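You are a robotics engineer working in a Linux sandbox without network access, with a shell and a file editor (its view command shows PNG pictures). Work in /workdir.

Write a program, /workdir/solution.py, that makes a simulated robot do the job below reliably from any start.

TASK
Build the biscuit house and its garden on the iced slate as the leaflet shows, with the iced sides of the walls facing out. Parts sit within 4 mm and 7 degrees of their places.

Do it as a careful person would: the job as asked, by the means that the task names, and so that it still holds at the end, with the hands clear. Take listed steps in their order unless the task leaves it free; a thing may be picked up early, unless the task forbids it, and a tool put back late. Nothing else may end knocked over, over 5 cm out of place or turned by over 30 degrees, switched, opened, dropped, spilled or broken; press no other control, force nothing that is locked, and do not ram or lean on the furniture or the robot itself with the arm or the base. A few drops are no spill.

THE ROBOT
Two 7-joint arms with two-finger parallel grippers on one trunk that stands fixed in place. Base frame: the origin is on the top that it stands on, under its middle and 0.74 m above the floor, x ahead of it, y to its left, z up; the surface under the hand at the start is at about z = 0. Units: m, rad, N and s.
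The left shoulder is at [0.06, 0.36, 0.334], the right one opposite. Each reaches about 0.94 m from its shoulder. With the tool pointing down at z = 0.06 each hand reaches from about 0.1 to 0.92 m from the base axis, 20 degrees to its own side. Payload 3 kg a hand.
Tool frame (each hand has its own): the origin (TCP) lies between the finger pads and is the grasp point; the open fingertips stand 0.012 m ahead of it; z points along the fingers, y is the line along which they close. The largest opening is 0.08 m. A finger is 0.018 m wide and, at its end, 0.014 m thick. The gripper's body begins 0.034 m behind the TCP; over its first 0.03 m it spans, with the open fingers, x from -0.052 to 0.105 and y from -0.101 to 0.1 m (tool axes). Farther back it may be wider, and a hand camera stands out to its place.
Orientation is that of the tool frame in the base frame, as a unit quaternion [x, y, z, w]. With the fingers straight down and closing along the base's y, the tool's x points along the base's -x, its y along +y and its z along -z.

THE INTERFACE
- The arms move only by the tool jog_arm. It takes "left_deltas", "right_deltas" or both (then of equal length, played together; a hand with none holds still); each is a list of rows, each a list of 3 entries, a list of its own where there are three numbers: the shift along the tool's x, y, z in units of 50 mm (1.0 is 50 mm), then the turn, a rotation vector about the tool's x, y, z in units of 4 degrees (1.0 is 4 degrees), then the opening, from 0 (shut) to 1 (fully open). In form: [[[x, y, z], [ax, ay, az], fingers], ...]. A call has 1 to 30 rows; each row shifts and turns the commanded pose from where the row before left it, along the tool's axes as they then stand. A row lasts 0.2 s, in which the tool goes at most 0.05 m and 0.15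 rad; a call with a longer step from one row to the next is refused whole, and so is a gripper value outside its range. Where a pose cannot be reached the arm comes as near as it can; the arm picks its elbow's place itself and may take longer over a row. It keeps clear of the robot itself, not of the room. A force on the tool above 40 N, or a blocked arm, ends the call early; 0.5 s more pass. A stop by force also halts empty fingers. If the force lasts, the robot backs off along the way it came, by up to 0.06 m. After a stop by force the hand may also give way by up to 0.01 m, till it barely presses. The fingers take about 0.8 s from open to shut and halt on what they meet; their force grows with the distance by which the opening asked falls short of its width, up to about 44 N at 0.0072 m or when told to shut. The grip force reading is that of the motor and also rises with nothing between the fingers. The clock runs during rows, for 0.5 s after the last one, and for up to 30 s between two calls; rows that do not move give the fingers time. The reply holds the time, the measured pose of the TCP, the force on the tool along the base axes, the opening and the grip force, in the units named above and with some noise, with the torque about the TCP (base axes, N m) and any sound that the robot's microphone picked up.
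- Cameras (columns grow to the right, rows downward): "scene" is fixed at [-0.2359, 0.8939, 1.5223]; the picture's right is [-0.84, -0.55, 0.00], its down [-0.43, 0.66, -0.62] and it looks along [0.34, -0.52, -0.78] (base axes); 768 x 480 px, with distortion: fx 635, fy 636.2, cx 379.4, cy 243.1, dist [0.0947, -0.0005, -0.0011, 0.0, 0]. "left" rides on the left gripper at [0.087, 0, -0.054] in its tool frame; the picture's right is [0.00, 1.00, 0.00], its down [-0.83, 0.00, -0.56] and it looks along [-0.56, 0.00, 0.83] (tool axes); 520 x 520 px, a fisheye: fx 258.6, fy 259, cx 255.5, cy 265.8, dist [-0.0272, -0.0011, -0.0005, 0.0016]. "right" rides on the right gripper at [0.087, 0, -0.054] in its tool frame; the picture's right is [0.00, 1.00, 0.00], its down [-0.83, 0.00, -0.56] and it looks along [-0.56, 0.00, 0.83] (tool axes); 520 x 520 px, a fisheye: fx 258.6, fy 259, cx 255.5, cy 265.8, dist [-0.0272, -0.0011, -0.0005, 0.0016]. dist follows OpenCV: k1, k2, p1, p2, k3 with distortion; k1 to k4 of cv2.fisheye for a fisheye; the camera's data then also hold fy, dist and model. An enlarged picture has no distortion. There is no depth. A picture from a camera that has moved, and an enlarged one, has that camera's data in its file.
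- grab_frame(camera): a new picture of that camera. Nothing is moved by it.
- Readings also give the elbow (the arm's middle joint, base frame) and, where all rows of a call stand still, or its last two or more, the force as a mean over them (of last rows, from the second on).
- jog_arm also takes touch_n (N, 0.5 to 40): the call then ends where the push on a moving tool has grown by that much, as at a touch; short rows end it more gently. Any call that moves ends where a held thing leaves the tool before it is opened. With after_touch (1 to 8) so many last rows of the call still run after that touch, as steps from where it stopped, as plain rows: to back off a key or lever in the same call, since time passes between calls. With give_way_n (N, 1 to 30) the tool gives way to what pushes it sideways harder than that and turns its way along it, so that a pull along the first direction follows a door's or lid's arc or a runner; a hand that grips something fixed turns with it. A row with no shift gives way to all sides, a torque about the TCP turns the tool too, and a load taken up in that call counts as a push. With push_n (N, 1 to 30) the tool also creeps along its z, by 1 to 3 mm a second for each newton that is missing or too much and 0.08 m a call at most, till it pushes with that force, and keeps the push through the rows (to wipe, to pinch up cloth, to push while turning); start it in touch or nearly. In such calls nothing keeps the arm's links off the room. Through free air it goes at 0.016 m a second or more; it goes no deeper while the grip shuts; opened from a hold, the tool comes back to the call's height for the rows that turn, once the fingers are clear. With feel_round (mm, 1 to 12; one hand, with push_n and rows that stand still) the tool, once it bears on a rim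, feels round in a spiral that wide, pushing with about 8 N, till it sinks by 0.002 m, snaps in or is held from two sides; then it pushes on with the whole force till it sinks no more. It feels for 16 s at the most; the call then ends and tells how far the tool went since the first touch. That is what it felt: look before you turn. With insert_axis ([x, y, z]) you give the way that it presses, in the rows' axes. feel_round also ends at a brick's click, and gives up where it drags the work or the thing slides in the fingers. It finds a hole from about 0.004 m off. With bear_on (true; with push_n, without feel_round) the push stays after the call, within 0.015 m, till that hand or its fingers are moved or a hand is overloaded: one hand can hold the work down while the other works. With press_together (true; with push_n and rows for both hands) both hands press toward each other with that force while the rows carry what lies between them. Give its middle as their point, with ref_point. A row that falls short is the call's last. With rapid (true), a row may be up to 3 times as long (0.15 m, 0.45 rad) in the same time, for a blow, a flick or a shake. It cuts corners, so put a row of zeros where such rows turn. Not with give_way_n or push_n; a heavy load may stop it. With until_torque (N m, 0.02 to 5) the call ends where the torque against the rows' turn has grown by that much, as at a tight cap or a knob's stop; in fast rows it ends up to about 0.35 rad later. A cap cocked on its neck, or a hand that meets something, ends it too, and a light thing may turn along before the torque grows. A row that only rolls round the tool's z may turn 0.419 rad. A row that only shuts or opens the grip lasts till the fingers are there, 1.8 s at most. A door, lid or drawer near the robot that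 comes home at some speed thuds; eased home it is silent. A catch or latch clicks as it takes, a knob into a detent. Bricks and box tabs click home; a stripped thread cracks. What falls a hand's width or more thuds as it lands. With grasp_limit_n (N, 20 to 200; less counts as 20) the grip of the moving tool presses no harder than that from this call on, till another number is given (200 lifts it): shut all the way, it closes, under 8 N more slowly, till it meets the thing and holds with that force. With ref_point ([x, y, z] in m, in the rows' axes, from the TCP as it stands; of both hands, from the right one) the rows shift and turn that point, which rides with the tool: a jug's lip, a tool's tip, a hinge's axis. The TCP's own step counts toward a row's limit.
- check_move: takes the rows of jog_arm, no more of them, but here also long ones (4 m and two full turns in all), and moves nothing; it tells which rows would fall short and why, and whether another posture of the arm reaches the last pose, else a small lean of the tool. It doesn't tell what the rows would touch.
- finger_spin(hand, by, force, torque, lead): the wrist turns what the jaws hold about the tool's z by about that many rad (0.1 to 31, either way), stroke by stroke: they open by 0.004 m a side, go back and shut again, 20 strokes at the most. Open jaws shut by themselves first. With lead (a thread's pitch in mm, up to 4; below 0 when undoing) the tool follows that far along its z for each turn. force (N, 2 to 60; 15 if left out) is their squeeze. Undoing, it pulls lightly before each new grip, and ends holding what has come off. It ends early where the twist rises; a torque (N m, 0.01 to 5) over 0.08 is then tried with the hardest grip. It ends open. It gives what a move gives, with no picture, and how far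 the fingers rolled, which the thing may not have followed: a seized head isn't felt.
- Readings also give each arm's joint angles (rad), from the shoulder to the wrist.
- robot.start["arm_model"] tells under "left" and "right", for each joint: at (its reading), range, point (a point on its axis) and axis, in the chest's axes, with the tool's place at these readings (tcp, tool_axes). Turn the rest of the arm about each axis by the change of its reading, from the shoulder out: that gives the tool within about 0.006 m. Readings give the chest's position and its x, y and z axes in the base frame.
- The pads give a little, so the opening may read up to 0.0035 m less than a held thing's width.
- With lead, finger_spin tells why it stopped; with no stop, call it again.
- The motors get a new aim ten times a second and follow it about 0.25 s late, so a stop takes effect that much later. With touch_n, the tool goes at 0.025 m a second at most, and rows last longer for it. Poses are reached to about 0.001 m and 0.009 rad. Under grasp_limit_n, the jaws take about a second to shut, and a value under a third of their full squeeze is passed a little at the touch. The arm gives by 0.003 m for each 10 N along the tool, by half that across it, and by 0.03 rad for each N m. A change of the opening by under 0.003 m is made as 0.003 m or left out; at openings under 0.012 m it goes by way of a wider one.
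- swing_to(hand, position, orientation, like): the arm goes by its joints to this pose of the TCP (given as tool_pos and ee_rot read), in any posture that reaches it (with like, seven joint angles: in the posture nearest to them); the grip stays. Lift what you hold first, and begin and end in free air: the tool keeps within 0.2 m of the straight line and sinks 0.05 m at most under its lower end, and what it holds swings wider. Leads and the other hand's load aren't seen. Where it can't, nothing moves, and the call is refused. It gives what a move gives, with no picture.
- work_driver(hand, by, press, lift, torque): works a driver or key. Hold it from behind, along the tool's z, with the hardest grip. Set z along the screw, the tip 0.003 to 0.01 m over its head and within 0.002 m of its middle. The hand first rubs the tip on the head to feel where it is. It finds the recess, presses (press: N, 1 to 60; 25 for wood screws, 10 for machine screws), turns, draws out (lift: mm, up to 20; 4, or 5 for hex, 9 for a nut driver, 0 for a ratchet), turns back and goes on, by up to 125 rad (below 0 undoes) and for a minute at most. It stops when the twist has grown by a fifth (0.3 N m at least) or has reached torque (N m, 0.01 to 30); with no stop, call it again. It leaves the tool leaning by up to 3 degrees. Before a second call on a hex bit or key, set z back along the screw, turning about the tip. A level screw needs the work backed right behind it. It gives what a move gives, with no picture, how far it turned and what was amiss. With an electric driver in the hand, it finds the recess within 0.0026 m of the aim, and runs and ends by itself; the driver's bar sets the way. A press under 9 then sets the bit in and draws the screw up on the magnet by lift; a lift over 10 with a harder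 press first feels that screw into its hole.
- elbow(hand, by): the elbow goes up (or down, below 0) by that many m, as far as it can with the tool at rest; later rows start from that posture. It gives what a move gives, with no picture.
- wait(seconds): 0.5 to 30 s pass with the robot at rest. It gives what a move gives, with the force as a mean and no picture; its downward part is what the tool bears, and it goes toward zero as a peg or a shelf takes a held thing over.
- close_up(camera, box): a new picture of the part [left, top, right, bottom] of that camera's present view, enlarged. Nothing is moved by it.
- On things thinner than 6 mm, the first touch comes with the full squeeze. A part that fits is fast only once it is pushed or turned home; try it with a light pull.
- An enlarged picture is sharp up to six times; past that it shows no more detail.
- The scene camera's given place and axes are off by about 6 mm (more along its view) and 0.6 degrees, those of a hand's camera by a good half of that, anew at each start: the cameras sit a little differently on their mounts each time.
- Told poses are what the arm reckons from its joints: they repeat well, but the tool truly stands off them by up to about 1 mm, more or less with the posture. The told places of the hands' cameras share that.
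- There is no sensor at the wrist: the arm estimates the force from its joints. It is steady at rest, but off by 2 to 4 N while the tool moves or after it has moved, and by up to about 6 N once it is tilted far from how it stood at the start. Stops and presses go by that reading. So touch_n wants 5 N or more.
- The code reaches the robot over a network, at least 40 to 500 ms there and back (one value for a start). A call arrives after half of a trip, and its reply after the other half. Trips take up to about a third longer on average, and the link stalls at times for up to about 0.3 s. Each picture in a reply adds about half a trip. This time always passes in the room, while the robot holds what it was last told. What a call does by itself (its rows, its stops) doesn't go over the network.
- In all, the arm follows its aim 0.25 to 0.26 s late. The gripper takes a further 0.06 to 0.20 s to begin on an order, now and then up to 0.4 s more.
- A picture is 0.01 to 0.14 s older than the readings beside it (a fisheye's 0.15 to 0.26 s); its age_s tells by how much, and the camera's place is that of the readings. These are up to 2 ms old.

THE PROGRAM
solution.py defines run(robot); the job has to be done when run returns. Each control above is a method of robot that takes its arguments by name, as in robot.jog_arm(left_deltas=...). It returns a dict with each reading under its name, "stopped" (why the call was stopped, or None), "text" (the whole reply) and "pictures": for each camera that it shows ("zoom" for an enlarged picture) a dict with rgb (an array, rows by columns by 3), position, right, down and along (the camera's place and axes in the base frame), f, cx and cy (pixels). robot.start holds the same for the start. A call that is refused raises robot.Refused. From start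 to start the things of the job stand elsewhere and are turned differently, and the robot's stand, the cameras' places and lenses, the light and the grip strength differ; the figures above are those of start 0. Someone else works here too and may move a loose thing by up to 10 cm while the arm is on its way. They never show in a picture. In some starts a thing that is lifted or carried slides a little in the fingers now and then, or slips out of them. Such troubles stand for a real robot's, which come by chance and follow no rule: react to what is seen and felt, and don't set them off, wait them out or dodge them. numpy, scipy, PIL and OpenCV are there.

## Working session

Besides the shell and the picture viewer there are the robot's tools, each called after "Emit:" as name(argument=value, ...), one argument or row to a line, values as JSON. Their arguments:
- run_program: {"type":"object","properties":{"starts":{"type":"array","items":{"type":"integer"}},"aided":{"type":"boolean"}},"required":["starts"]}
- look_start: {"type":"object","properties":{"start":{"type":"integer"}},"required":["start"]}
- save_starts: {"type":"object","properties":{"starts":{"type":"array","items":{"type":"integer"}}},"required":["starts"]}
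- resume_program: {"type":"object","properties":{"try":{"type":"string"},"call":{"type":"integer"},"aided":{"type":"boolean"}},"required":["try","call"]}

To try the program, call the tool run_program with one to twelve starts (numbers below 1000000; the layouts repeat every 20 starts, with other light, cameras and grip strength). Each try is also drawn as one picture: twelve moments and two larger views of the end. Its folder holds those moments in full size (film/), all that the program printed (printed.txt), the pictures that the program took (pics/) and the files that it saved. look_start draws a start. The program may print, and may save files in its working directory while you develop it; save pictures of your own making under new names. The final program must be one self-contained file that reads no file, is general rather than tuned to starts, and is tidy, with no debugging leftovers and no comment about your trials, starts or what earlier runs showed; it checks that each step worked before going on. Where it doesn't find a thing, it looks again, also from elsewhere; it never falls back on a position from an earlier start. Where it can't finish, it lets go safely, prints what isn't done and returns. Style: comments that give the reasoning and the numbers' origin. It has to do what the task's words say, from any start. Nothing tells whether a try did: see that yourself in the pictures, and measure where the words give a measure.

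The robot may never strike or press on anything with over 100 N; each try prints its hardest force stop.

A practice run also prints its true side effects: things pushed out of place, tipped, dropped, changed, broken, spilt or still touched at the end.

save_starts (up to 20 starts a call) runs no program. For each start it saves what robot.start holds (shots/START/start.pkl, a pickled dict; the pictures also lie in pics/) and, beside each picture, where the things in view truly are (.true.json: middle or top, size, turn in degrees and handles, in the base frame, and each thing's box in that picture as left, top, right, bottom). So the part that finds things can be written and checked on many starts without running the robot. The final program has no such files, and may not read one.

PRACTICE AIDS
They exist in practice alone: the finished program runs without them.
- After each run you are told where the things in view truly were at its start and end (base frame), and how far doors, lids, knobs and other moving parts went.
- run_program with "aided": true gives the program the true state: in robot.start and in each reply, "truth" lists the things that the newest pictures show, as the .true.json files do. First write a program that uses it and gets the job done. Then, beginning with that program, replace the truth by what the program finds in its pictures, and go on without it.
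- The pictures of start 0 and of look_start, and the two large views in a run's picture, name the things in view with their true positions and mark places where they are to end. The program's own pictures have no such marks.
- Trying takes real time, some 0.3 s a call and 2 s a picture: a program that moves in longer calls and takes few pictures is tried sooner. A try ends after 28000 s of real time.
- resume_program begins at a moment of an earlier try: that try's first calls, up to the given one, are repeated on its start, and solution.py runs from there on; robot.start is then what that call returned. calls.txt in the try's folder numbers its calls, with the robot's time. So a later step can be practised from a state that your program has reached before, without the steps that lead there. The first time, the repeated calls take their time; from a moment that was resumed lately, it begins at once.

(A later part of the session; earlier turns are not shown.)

View /workdir/pics/m.png

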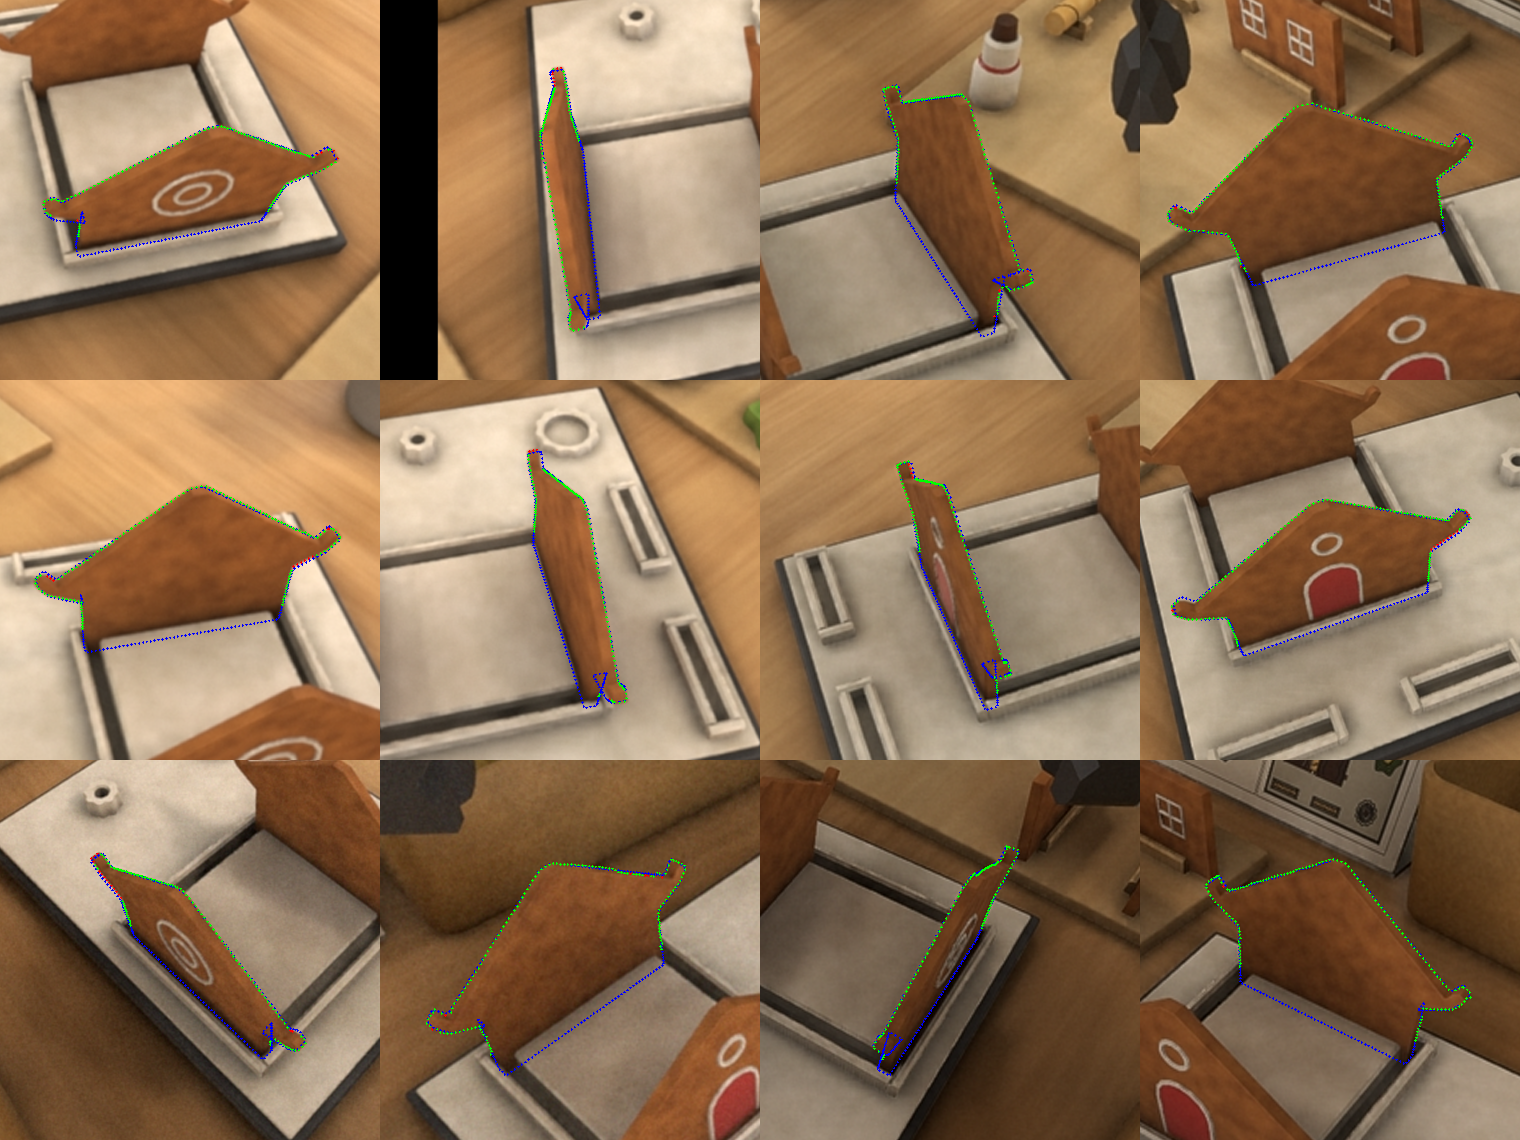

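```bash
cd /workdir && wc -l src/*.py && cat src/k_building.py
```

```text
   107 src/a_head.py
   360 src/b_shapes.py
   132 src/c_kin.py
   142 src/d_view.py
   170 src/e_arm.py
   212 src/f_slate.py
   446 src/g_parts.py
   184 src/h_paths.py
   318 src/i_grasps.py
   321 src/j_looking.py
   482 src/k_building.py
  2874 total

# ---------------------------------------------------------------- building

TOLERANCE = 0.0032, radians(5.5)    # the task's 4 mm and 7 degrees, less what measuring may be off by
SEATED = 0.003, radians(4)          # a part is let go only this near the end of its way
MENDABLE = 0.008, radians(31)       # a part this near its place is set right without lifting it out
# After a jam the aim is varied by about half the play of a groove, along the slate's axes.
RETRIES = [(0, 0), (0, 0), (0.0007, 0.0007), (-0.0007, -0.0007)]
AWKWARD = 4.5       # the cost of a plan with several clearances near their least
SPARE_MOVES = 24    # for staging, mending and mishaps; more than a good run ever needs


class Builder:
    def __init__(self, robot):
        by_hand = {}
        for hand in HANDS:
            by_hand[hand] = Arm(hand, robot, by_hand)
        self.arms = list(by_hand.values())
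        self.scene = Scene(self.arms)
        self.pilot = Pilot(self.scene)
        self.lookout = Lookout(self.arms, self.pilot)
        self.steps = leaflet()
        self.places = [place for step in self.steps for place in step]
        self.mishaps = Trouble, robot.Refused
        self.taken_from = None      # for the part in a hand: the arm's postures, its pose and the grasp then
        self.pinched_at = []        # where the fingers have closed since they last let go of something
        self.must_review = self.must_survey = False

    def holder(self):
        return next((arm for arm in self.arms if arm.load), None)

    def prepare(self):
        views = [view for arm in self.arms for view in self.lookout.calibrate(arm)]
        self.lookout.survey(self.places, views)
        self.scene.remember(views)

    def open_places(self):
        """Those of the first step that is not yet done."""
        return next(filter(None, ([place for place in step if not place.is_done] for step in self.steps)), [])

    def build(self):
        """Fills the places in their order. What is built is measured again after a step of several
        parts and before any mending; after a mishap the other parts are looked for anew, too."""
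        impasses = 0
        for _ in range(len(self.places) + SPARE_MOVES):
            try:
                views = self.review() if self.must_review else []
                empty = [place for place in self.places if not place.part]
                if self.must_survey and empty and not self.holder():
                    self.lookout.survey(empty, views + self.lookout.all_bench_views(-25 * impasses))
                    self.must_survey = False
                if not (places := self.open_places()):
                    return
                place = min(places, key=lambda place: place.is_deferred)
                self.fill(place)
                impasses = 0
                if place.part and (not place.is_done or places == [place] and places not in self.steps):
                    self.must_review = True
            except self.mishaps as mishap:
                note("TROUBLE", mishap)
                impasses += isinstance(mishap, Impasse)
                if impasses == 3:
                    raise
                print("Looking again: %s." % mishap)
                self.must_review = self.must_survey = True

    def errors(self, part, place):
        return deviation(part.kind, part.pose, self.scene.slate @ place.pose)

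    def plan(self, part, way, failures=(), options=None):
        holder = self.holder()
        return plan_move(self.scene, [holder] if holder else self.arms, part, self.scene.slate @ way, failures, options,
                         held=holder and (holder.grasp, holder.gap))

    def best_plan(self, parts, place):
        """The plan for one of these parts to reach the place, by one hand or else by two, and that part.
        Without a plan, it gives the part that has fallen, if any."""
        plans = [(plan, part) for part in parts if (plan := self.plan(part, place.way, place.failures))]
        if plans:
            return min(plans, key=lambda choice: choice[0].cost)
        part = min(parts, key=lambda part: part.pose[2, 2])
        if self.holder() or part.is_upright or part.kind not in PANELS:
            return None, part
        return plan_handover(self.scene, self.arms, part, self.scene.slate @ place.way, place.failures), part

    def fill(self, place):
        """Makes one move towards filling this place."""
        holder = self.holder()
        parts = [holder.load] if holder else [part for part in self.scene.parts if not part.place]
        parts = [part for part in parts if part.kind is place.kind]
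        if holder and (place.part or not parts or len(place.failures) % 2 == 0):
            return self.put_back()      # a second failure calls for a new grasp
        if place.part:
            return self.mend(place.part, place)
        if not parts:
            raise Impasse("no %s was found" % place.kind.name)
        for part in parts:
            if not holder and is_within(self.errors(part, place), MENDABLE):
                return self.judge(part, place)
        plan, part = self.best_plan(parts, place)
        if holder:
            return self.deliver(plan, place) if plan else self.put_back()
        if not (plan or place.is_deferred) and any(other.kind is not place.kind for other in self.open_places()):
            place.is_deferred = True        # taking the step's other parts away may make room
            return
        if (not plan or plan.cost > AWKWARD + 2 * bool(plan.sequel)) and self.ease(part, place, plan):
            return
        if not plan:
            raise Impasse("no grasp suits the %s" % place.kind.name)
        note("PLAN", part.kind.name, plan.arm.hand, round(plan.cost, 2), show(plan.grasp))
        if self.grip(plan, part):
            self.deliver(self.hand_over(plan, place) if plan.sequel else plan, place)

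    def deliver(self, plan, place):
        place.failures.append((plan.arm, plan.grasp))       # it counts as one until it has worked
        self.carry(plan)
        self.put(plan, place, place.way)
        place.failures.pop()

    def hand_over(self, offer, place):
        """Passes the fallen biscuit that one hand has just gripped to the other hand; gives that one's plan."""
        giver, taker, part = offer.arm, offer.arm.other, offer.arm.load
        note("OFFER", part.kind.name, giver.hand, round(offer.cost, 2), show(offer.grasp), show(offer.sequel.grasp))
        place.failures.append((giver, offer.grasp))
        self.carry(offer)
        self.lookout.gauge_aloft(giver)
        if part.kind is WALL and part.pose[2, 1] > 0 and self.lookout.is_upside_down(giver):
            (postures, pose, grasp), flip = self.taken_from, turned(WALL, np.eye(4), pi * Y)
            giver.grasp, self.taken_from = flip @ giver.grasp, (postures, pose @ flip, flip @ grasp)
        offer = plan_handover(self.scene, self.arms, part, self.scene.slate @ place.way, ())
        taker.set_fingers(TAKING_GAP)
        if not (offer and self.pilot.visit(giver, offer.putting) and self.pilot.go(taker, offer.sequel.taking[0])):
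            raise Trouble("the hands can't meet")
        plan, away = offer.sequel, shift(z=-STAND_OFF)
        self.lookout.gauge_aloft(giver)
        note("TAKE", round(offer.cost, 2), show(offer.grasp), show(plan.grasp))
        for distance in (0.03, 0.0):
            taker.rest()
            tool = self.lookout.offered(giver)[0] @ plan.grasp
            taker.move(tool @ shift(z=-0.025), tool @ shift(z=-distance), pace=SLOW, guard=GUARD)
        if apart(taker.pose, tool)[0] < 0.004:
            taker.pinch([0])
        note(" took", taker.gap, show(inv(tool) @ taker.pose))
        if not 0.002 < taker.gap < plan.width + 0.004:
            taker.set_fingers(TAKING_GAP)
            taker.move(taker.pose @ away, pace=SLOW)
            raise Trouble("the other hand did not get hold of the %s" % part.kind.name)
        giver.load, taker.load, taker.hold = None, part, (taker.gap, taker.squeeze)
        taker.grasp, self.taken_from = plan.grasp, (plan.putting, self.scene.slate @ place.pose, plan.grasp)
        giver.set_fingers(offer.opening)
        for arm in (giver, taker):
            arm.move(arm.pose @ shift(z=-0.02), pace=SLOW)
            arm.move(arm.pose @ shift(z=0.02) @ away)
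        place.failures.pop()
        return plan

    def mend(self, part, place):
        """Takes a part that sits a little off, lifts it by 2 mm and sets it right."""
        way = [raised(place.pose, 0.002)] * 2 + [place.pose]
        plan = self.plan(part, way)
        note("MEND", part.kind.name, np.round(self.errors(part, place), 4), plan and (plan.arm.hand, round(plan.cost, 2), show(plan.grasp)))
        place.mendings += 1 if plan else 2
        if not plan:
            self.judge(part, place)
        elif self.grip(plan, part):
            self.put(plan, place, way)

    def ease(self, part, place, awkward_plan):
        """Prepares a part that no grasp brings to its place, or only an awkward one: it is set down
        elsewhere, a neighbour is taken out of the way, or it is shoved into the open. Tells whether
        one of these was tried."""
        scene, seat = self.scene, (self.scene.slate @ place.pose)[:3, 3]

        def is_easier():
            plan = self.best_plan([part], place)[0]
            return plan and (not awkward_plan or plan.cost < awkward_plan.cost - 1)

        if part.kind is STICK and abs(part.pose[2, 2]) < 0.1:       # either end may be its top
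            scene.lay(part, turned(STICK, part.pose, pi * X))
            if is_easier():
                return True
        if part.kind is ROLL and self.draw_out(part, is_easier) or not awkward_plan and self.stage(part, is_easier):
            return True
        neighbours = sorted((p for p in scene.parts if p.kind.is_loose and not p.place and p is not part
                             and min(norm(p.middle - part.middle), norm(p.middle - seat)) < 0.15 + part.kind.radius),
                            key=lambda p: norm(p.middle - part.middle))
        for neighbour in neighbours:
            scene.parts.remove(neighbour)
            is_in_the_way = is_easier()
            scene.parts.append(neighbour)
            if is_in_the_way and self.stage(neighbour, is_easier):
                return True
        place.shoves += 1
        if (part.kind in STARS or part.pose[2, 2] < 0.9) and place.shoves <= (3 if awkward_plan else 7) \
                and self.shove(part):
            return True
        # It may take more than one neighbour to make room.
        return not awkward_plan and any(self.stage(p, lambda: norm(p.middle - part.middle) > 0.2)
                                        for p in neighbours if norm(p.middle - part.middle) < 0.19)

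    def stage(self, part, is_helpful):
        """Moves a part to a free spot, upright or lying, if there is one where that helps."""
        scene, kind, start, flat = self.scene, part.kind, part.pose, lying_flat(part)
        points = apply(flat, kind.mesh.points)
        lying = shift(*-points.mean(0)[:2], -points[:, 2].min()) @ flat
        stances = [np.eye(4)] * (kind.is_loose or kind in (ROOF, ROLL))
        stances += [turn(a * Z) @ lying for a in around(8) if (kind.is_round or kind in PANELS) and start[2, 2] < 0.9]
        solids = scene.solids(without=part) + scene.columns
        options = sorted(((grasp, width, cost) for grasp, width, cost in any_grasps(part)
                          if np.isfinite(crowding([start @ grasp], width + 0.006, solids))), key=lambda option: option[2])
        for spot, stance in itertools.product(scene.free_spots(part)[:4] if options else [], stances):
            stop = shift(*spot) @ stance
            way = [inv(scene.slate) @ raised(stop, height) for height in (0.015, 0.006, 0.001)]
            plan = self.plan(part, way, options=options[:80] if kind in PANELS else None)
            scene.lay(part, stop)
            helps, part.pose = plan and plan.cost < AWKWARD + 2 * (kind in PANELS) and is_helpful(), start
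            if helps:
                note("STAGE", kind.name, plan.arm.hand, round(plan.cost, 2), np.round(spot, 3), show(plan.grasp))
                if self.grip(plan, part):
                    self.lift(plan.arm)
                    self.set_down(plan.putting, plan.arm.kinematics.forward(plan.putting[-1])[0][0])
                return True
        return False

    def draw_out(self, part, is_helpful):
        """Draws the roll along its rests by an end, if that helps: a light pinch there would not carry it.
        Once past the farther rest, it tips down to the board by about 6 degrees."""
        scene, start = self.scene, part.pose
        is_on_rests = part.is_upright and start[2, 3] - scene.floor(part.middle) > ROLL.rest / 2
        for length in (0.055, -0.055, 0.032, -0.032):
            stop = shift(*length * level(yaw_of(start))) @ start
            way = [raised(pose, 0.001) for pose in (start, blend(start, stop, 0.5), stop)]
            plan = plan_move(scene, self.arms, part, way, options=grasps(part, roll_grips(math.copysign(0.055, length))))
            tipped = turn(is_on_rests * np.sign(length * (abs(length) - ROLL_RESTS)) * radians(6) * Y)
            scene.lay(part, stop @ tipped)
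            helps, part.pose = plan and is_helpful(), start
            if helps:
                note("DRAW", plan.arm.hand, round(plan.cost, 2), length, show(plan.grasp))
                if self.grip(plan, part):
                    arm = plan.arm
                    arm.move(*(pose @ inv(start) @ arm.pose for pose in way), pace=SLOW, guard=2 * GUARD)
                    scene.lay(part, raised(arm.pose @ inv(arm.grasp), -0.002) @ tipped)
                    scene.parts.append(part)
                    self.let_go(arm, plan.opening)
                return True
        return False

    def shove(self, part):
        """Moves a part into the open with a fingertip; tells whether there was a way to try that."""
        plan, step = plan_shove(self.scene, self.arms, part)
        if not plan:
            return False
        note("SHOVE", part.kind.name, plan.arm.hand, round(plan.cost, 2), step.round(3), show(part.pose @ plan.grasp), plan.opening)
        arm, planned, middle = plan.arm, part.pose @ plan.grasp, part.middle
        is_on_top = not plan.width
        self.approach(plan, part, raised(planned, APPROACH))
        tool = shift(*part.middle - middle) @ planned
        self.descend(arm, raised(tool, 0.008 * is_on_top), part)
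        if is_on_top:
            arm.move(raised(tool, -0.004), pace=CREEP, guard=GUARD)
            note(" touch", show(inv(shift(*tool[:3, 3])) @ shift(*arm.pose[:3, 3])))
            tool = raised(arm.pose, -0.0012)        # about 5 N, by the arm's give
        arm.move(tool, shift(*step) @ tool, pace=SLOW, guard=GUARD * (3 if is_on_top else 1))
        part.pose = shift(*arm.pose[:2, 3] - tool[:2, 3]) @ part.pose
        arm.move(shift(*0.01 * Z - 0.003 * unit(step)) @ arm.pose, pace=SLOW)
        arm.move(raised(arm.pose, APPROACH))
        self.must_review = self.must_survey = True
        return True

    def approach(self, plan, part, tool, pinches=()):
        """Brings the hand to this pose over the part, and measures the part from there."""
        is_there = self.pilot.visit(plan.arm, plan.taking)
        if is_there and pinches:
            plan.arm.set_exactly(pinches[-1] + round(plan.opening - pinches[-1], 3))
        else:
            plan.arm.opening = plan.opening
        if not (is_there and (plan.arm.move(tool) or plan.arm.move(tool, pace=SLOW, guard=GUARD))):
            self.scene.dead_ends.append((plan.arm, tool))
            raise Trouble("the way to the %s is blocked" % part.kind.name)
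        if not self.lookout.confirm(plan.arm, part):
            raise Trouble("the %s is no longer where it was seen" % part.kind.name)

    def descend(self, arm, tool, part):
        """The last of the way to a part. The force reading may jump by itself, but not twice at one spot."""
        if not any(arm.move(tool, pace=SLOW, guard=GUARD) or apart(arm.pose, tool)[0] < 0.002 for _ in range(2)):
            self.scene.dead_ends.append((arm, tool))
            arm.move(backed_off(arm.pose, APPROACH))
            raise Trouble("the hand met something on its way to the %s" % part.kind.name)

    def grip(self, plan, part):
        """Closes the fingers on the part. Gives False if it lies so differently that the plan is void."""
        arm, planned, name = plan.arm, part.pose, part.kind.name
        # Each pinch that has left the part lying here makes the next one deeper.
        deeper = 0.0003 * sum(norm(spot - part.middle) < 0.005 for spot in self.pinched_at)
        pinches = [plan.width - short - deeper for short in part.kind.pinches]
        self.approach(plan, part, backed_off(part.pose @ plan.grasp, APPROACH), pinches)
        tool = part.pose @ plan.grasp
        if part.kind in (STICK, SNOWMAN) and part.is_upright:       # its own turn doesn't matter
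            tool = shift(*part.pose[:3, 3] - planned[:3, 3]) @ planned @ plan.grasp
        solids = self.scene.solids(without=part).grown(-0.001)      # measuring again shifts it by about that
        if not is_within(apart(tool, planned @ plan.grasp), (0.006, radians(8))) \
                or np.isinf(crowding([tool], arm.opening, solids, part.solids)):
            return False
        arm.move(backed_off(tool, 0.025))
        arm.settle(backed_off(tool, 0.025), 0.0007)
        self.descend(arm, tool, part)
        arm.pinch(pinches or [0])
        note(" grip", round(arm.gap, 4), plan.width, show(inv(tool) @ arm.pose))
        if not 0.8 * plan.width - 0.003 < arm.gap < plan.width + 0.004:
            self.let_go(arm, plan.opening)
            raise Trouble("the fingers did not get hold of the %s" % name)
        arm.load, arm.grasp, arm.hold = part, inv(part.pose) @ arm.pose, (arm.gap, arm.squeeze)
        self.taken_from = plan.taking, part.pose, arm.grasp
        self.pinched_at.append(part.middle)
        self.scene.parts.remove(part)
        if part.place:
            part.place.part, part.place = None, None
        return True

    def lift(self, arm):
        """Draws the part slowly out of its rack, and takes it up to the top of the hand's way down."""
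        top = arm.kinematics.forward(self.taken_from[0][0])[0][0]
        if arm.pose[2, 3] < top[2, 3] - 0.025:
            arm.move(raised(arm.pose, 0.02), pace=SLOW)
            arm.move(raised(arm.pose, top[2, 3] - arm.pose[2, 3]))

    def carry(self, plan):
        self.lift(plan.arm)
        if not self.pilot.visit(plan.arm, plan.putting):
            raise Trouble("the way to the slate is blocked")

    def let_go(self, arm, opening):
        arm.load, self.pinched_at = None, []
        arm.set_fingers(max(opening, 0.016))
        arm.move(backed_off(arm.pose, 0.025), pace=SLOW)
        arm.move(backed_off(arm.pose, APPROACH - 0.025))

    def put_back(self):
        """Returns the part in the hand to where it was taken. The hand finds its old pose more exactly
        than a picture tells the grasp, so that only counts where the part has clearly slid."""
        postures, pose, grasp = self.taken_from
        if not is_within(apart(grasp, self.holder().grasp), (0.004, radians(4))):
            grasp = self.holder().grasp
        self.set_down(postures, raised(pose @ grasp, 0.001))

    def set_down(self, postures, tool):
        """Sets the part in the hand down on the bench, or into its rack, at this pose of the tool."""
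        arm = self.holder()
        part = arm.load
        note("SET DOWN", part.kind.name)
        if not self.pilot.visit(arm, postures):
            raise Trouble("the way to the bench is blocked")
        arm.move(raised(tool, min(0.09, arm.pose[2, 3] - tool[2, 3])))
        if arm.move(raised(tool, 0.025), pace=SLOW, guard=GUARD):
            arm.settle(raised(tool, 0.025))
        if not arm.move(tool, pace=CREEP, guard=GUARD) and not part.kind.is_loose and is_upright(tool @ inv(arm.grasp)):
            arm.feel_in()
        self.scene.lay(part, arm.pose @ inv(arm.grasp))
        self.scene.parts.append(part)
        self.let_go(arm, arm.gap + 2 * RELEASE_ROOM + 0.002)

    def put(self, plan, place, way):
        """Lowers the part in the hand along this way, lets it go at its end and looks at it there."""
        arm, part, scene = plan.arm, plan.arm.load, self.scene
        kind = part.kind
        planned = arm.kinematics.forward(plan.putting[-1])[0][0]

        def tool_at(pose):
            return min((scene.slate @ pose @ turn(angle * Z) @ arm.grasp for angle in kind.turns),
                       key=lambda tool: apart(tool, planned)[1])

        def is_at(pose, limits):
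            return is_within(apart(arm.pose, tool_at(pose)), limits)

        def bring(*poses, pace=SLOW):
            """A part that sits far otherwise than planned would take the hand among the other things."""
            if not is_within(apart(tool_at(end), planned), (0.025, radians(20))) \
                    or np.isinf(crowding([backed_off(tool_at(end), 0.002)], arm.gap + 0.002, scene.solids())):
                raise Trouble("the %s has shifted in the fingers" % kind.name)
            return arm.move(*map(tool_at, poses), pace=pace, guard=None if pace == FAST else GUARD)

        *upper, hover, mouth, end = way
        self.lookout.post_watcher(arm, Part(kind, scene.slate @ place.pose), np.r_[[arm.joints], plan.putting])
        self.lookout.gauge(arm, is_known=False)
        if arm.pose[2, 3] > tool_at(way[0])[2, 3] + 0.02 and not bring(raised(way[0], 0.015), pace=FAST):
            raise Trouble("the way down to the slate is blocked")
        for pose in upper:
            bring(pose)
        for offset in RETRIES:
            for _ in range(3):
                bring(hover)
                views = self.lookout.gauge(arm)
                if is_at(hover, (0.002, radians(2))):
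                    break
            aim = shift(*offset) @ self.stick_offset(place, views)
            bring(aim @ mouth)
            arm.settle(tool_at(aim @ mouth))
            bring(aim @ blend(mouth, end, min(1, 0.010 / apart(mouth, end)[0])), end, pace=CREEP)
            if place.is_slot and arm.pose[2, 3] > tool_at(end)[2, 3] + 0.003:
                arm.feel_in()
            self.lookout.gauge(arm)
            note(" seated", kind.name, show(inv(tool_at(end) @ inv(arm.grasp)) @ part.pose))
            if is_within(deviation(kind, part.pose, scene.slate @ end), SEATED):
                break
            arm.move(raised(arm.pose, mouth[2, 3] - (inv(scene.slate) @ part.pose)[2, 3]), pace=SLOW)
        else:
            raise Trouble("the %s does not go into its place" % kind.name)
        if not place.is_slot and not is_at(end, (0.001, radians(1.5))):
            arm.move(tool_at(end), pace=CREEP, guard=GUARD)
        part.pose = scene.slate @ place.pose @ inv(end) @ inv(scene.slate) @ arm.pose @ inv(arm.grasp)
        scene.parts.append(part)
        self.let_go(arm, arm.gap + 2 * RELEASE_ROOM + 0.002)
        if not self.lookout.inspect(arm, part, place):
            raise Trouble("the %s did not stay in its place" % kind.name)
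        self.judge(part, place)

    def stick_offset(self, place, views):
        """For a part of the tree: how far the stick's top leans off the socket, in the slate's frame."""
        stick = self.scene.trunk()
        if not (stick and place.is_in_tree):
            return np.eye(4)
        solids = self.scene.part_solids(stick) + self.holder().load.solids + SLATE_SOLIDS.at(self.scene.slate)
        upright = self.scene.slate @ shift(*SOCKET, SEAT)
        # Its height is left free: in a single view, an error in that would pass for a lean.
        pose, agreed = refine(STICK, upright, views, [0.0003, 0.0003, 0.003, 0.012, 0.012, 1e-6], solids,
                              frame=upright @ shift(z=0.006))
        keep("stick", STICK, pose, views, solids)
        top = apply(inv(upright) @ pose, (STICK_TOP - SEAT) * Z)
        note(" stick", round(agreed, 2), (1000 * top).round(1))
        return shift(*top[:2])

    def judge(self, part, place):
        """Counts a place as done if its part sits well, or if it sits near and mending has been tried enough."""
        errors = self.errors(part, place)
        place.part, part.place = (part, place) if is_within(errors, MENDABLE) else (None, None)
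        place.is_done = is_within(errors, MENDABLE if place.mendings > 1 else TOLERANCE)
        note(" JUDGE", part.kind.name, show(inv(self.scene.slate @ place.pose) @ part.pose), np.round(errors, 4), place.is_done)

    def review(self):
        """Measures all that is built from several sides, and opens the places again where it is amiss.
        Walls under a roof and the lower parts of the tree can't be seen, but they can't have been
        moved either. Gives the views."""
        if self.holder():
            self.pilot.go(self.holder(), PARKING[0])
        views = self.lookout.slate_views()
        built = [place for place in self.places if place.part]
        for i, place in enumerate(built):
            if any(p.is_in_tree and place.is_in_tree or (p.kind, place.kind) == (ROOF, WALL) for p in built[i + 1:]):
                continue
            if self.lookout.remeasure(place.part, place, views):
                self.judge(place.part, place)
            else:
                self.scene.parts.remove(place.part)
                place.part, place.is_done, self.must_survey = None, False, True
        self.must_review = False
        return views

    def finish(self):
        """Lets go of what is still held, takes the hands away and tells what is amiss."""
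        try:
            if self.holder():
                self.put_back()
            for arm in self.arms:
                self.pilot.go(arm, PARKING[0])
        except self.mishaps as mishap:
            print("While clearing away: %s." % mishap)
        for place in self.places:
            if not place.part:
                print("Not done: the %s is not in its place." % place.kind.name)
            elif not is_within(errors := self.errors(place.part, place), TOLERANCE):
                print("In doubt: the %s seems %.1f mm and %.0f degrees off."
                      % (place.kind.name, 1000 * errors[0], math.degrees(errors[1])))


def run(robot):
    builder = Builder(robot)
    try:
        builder.prepare()
        builder.build()
    except builder.mishaps as mishap:
        print("Stopped: %s." % mishap)
    builder.finish()
```

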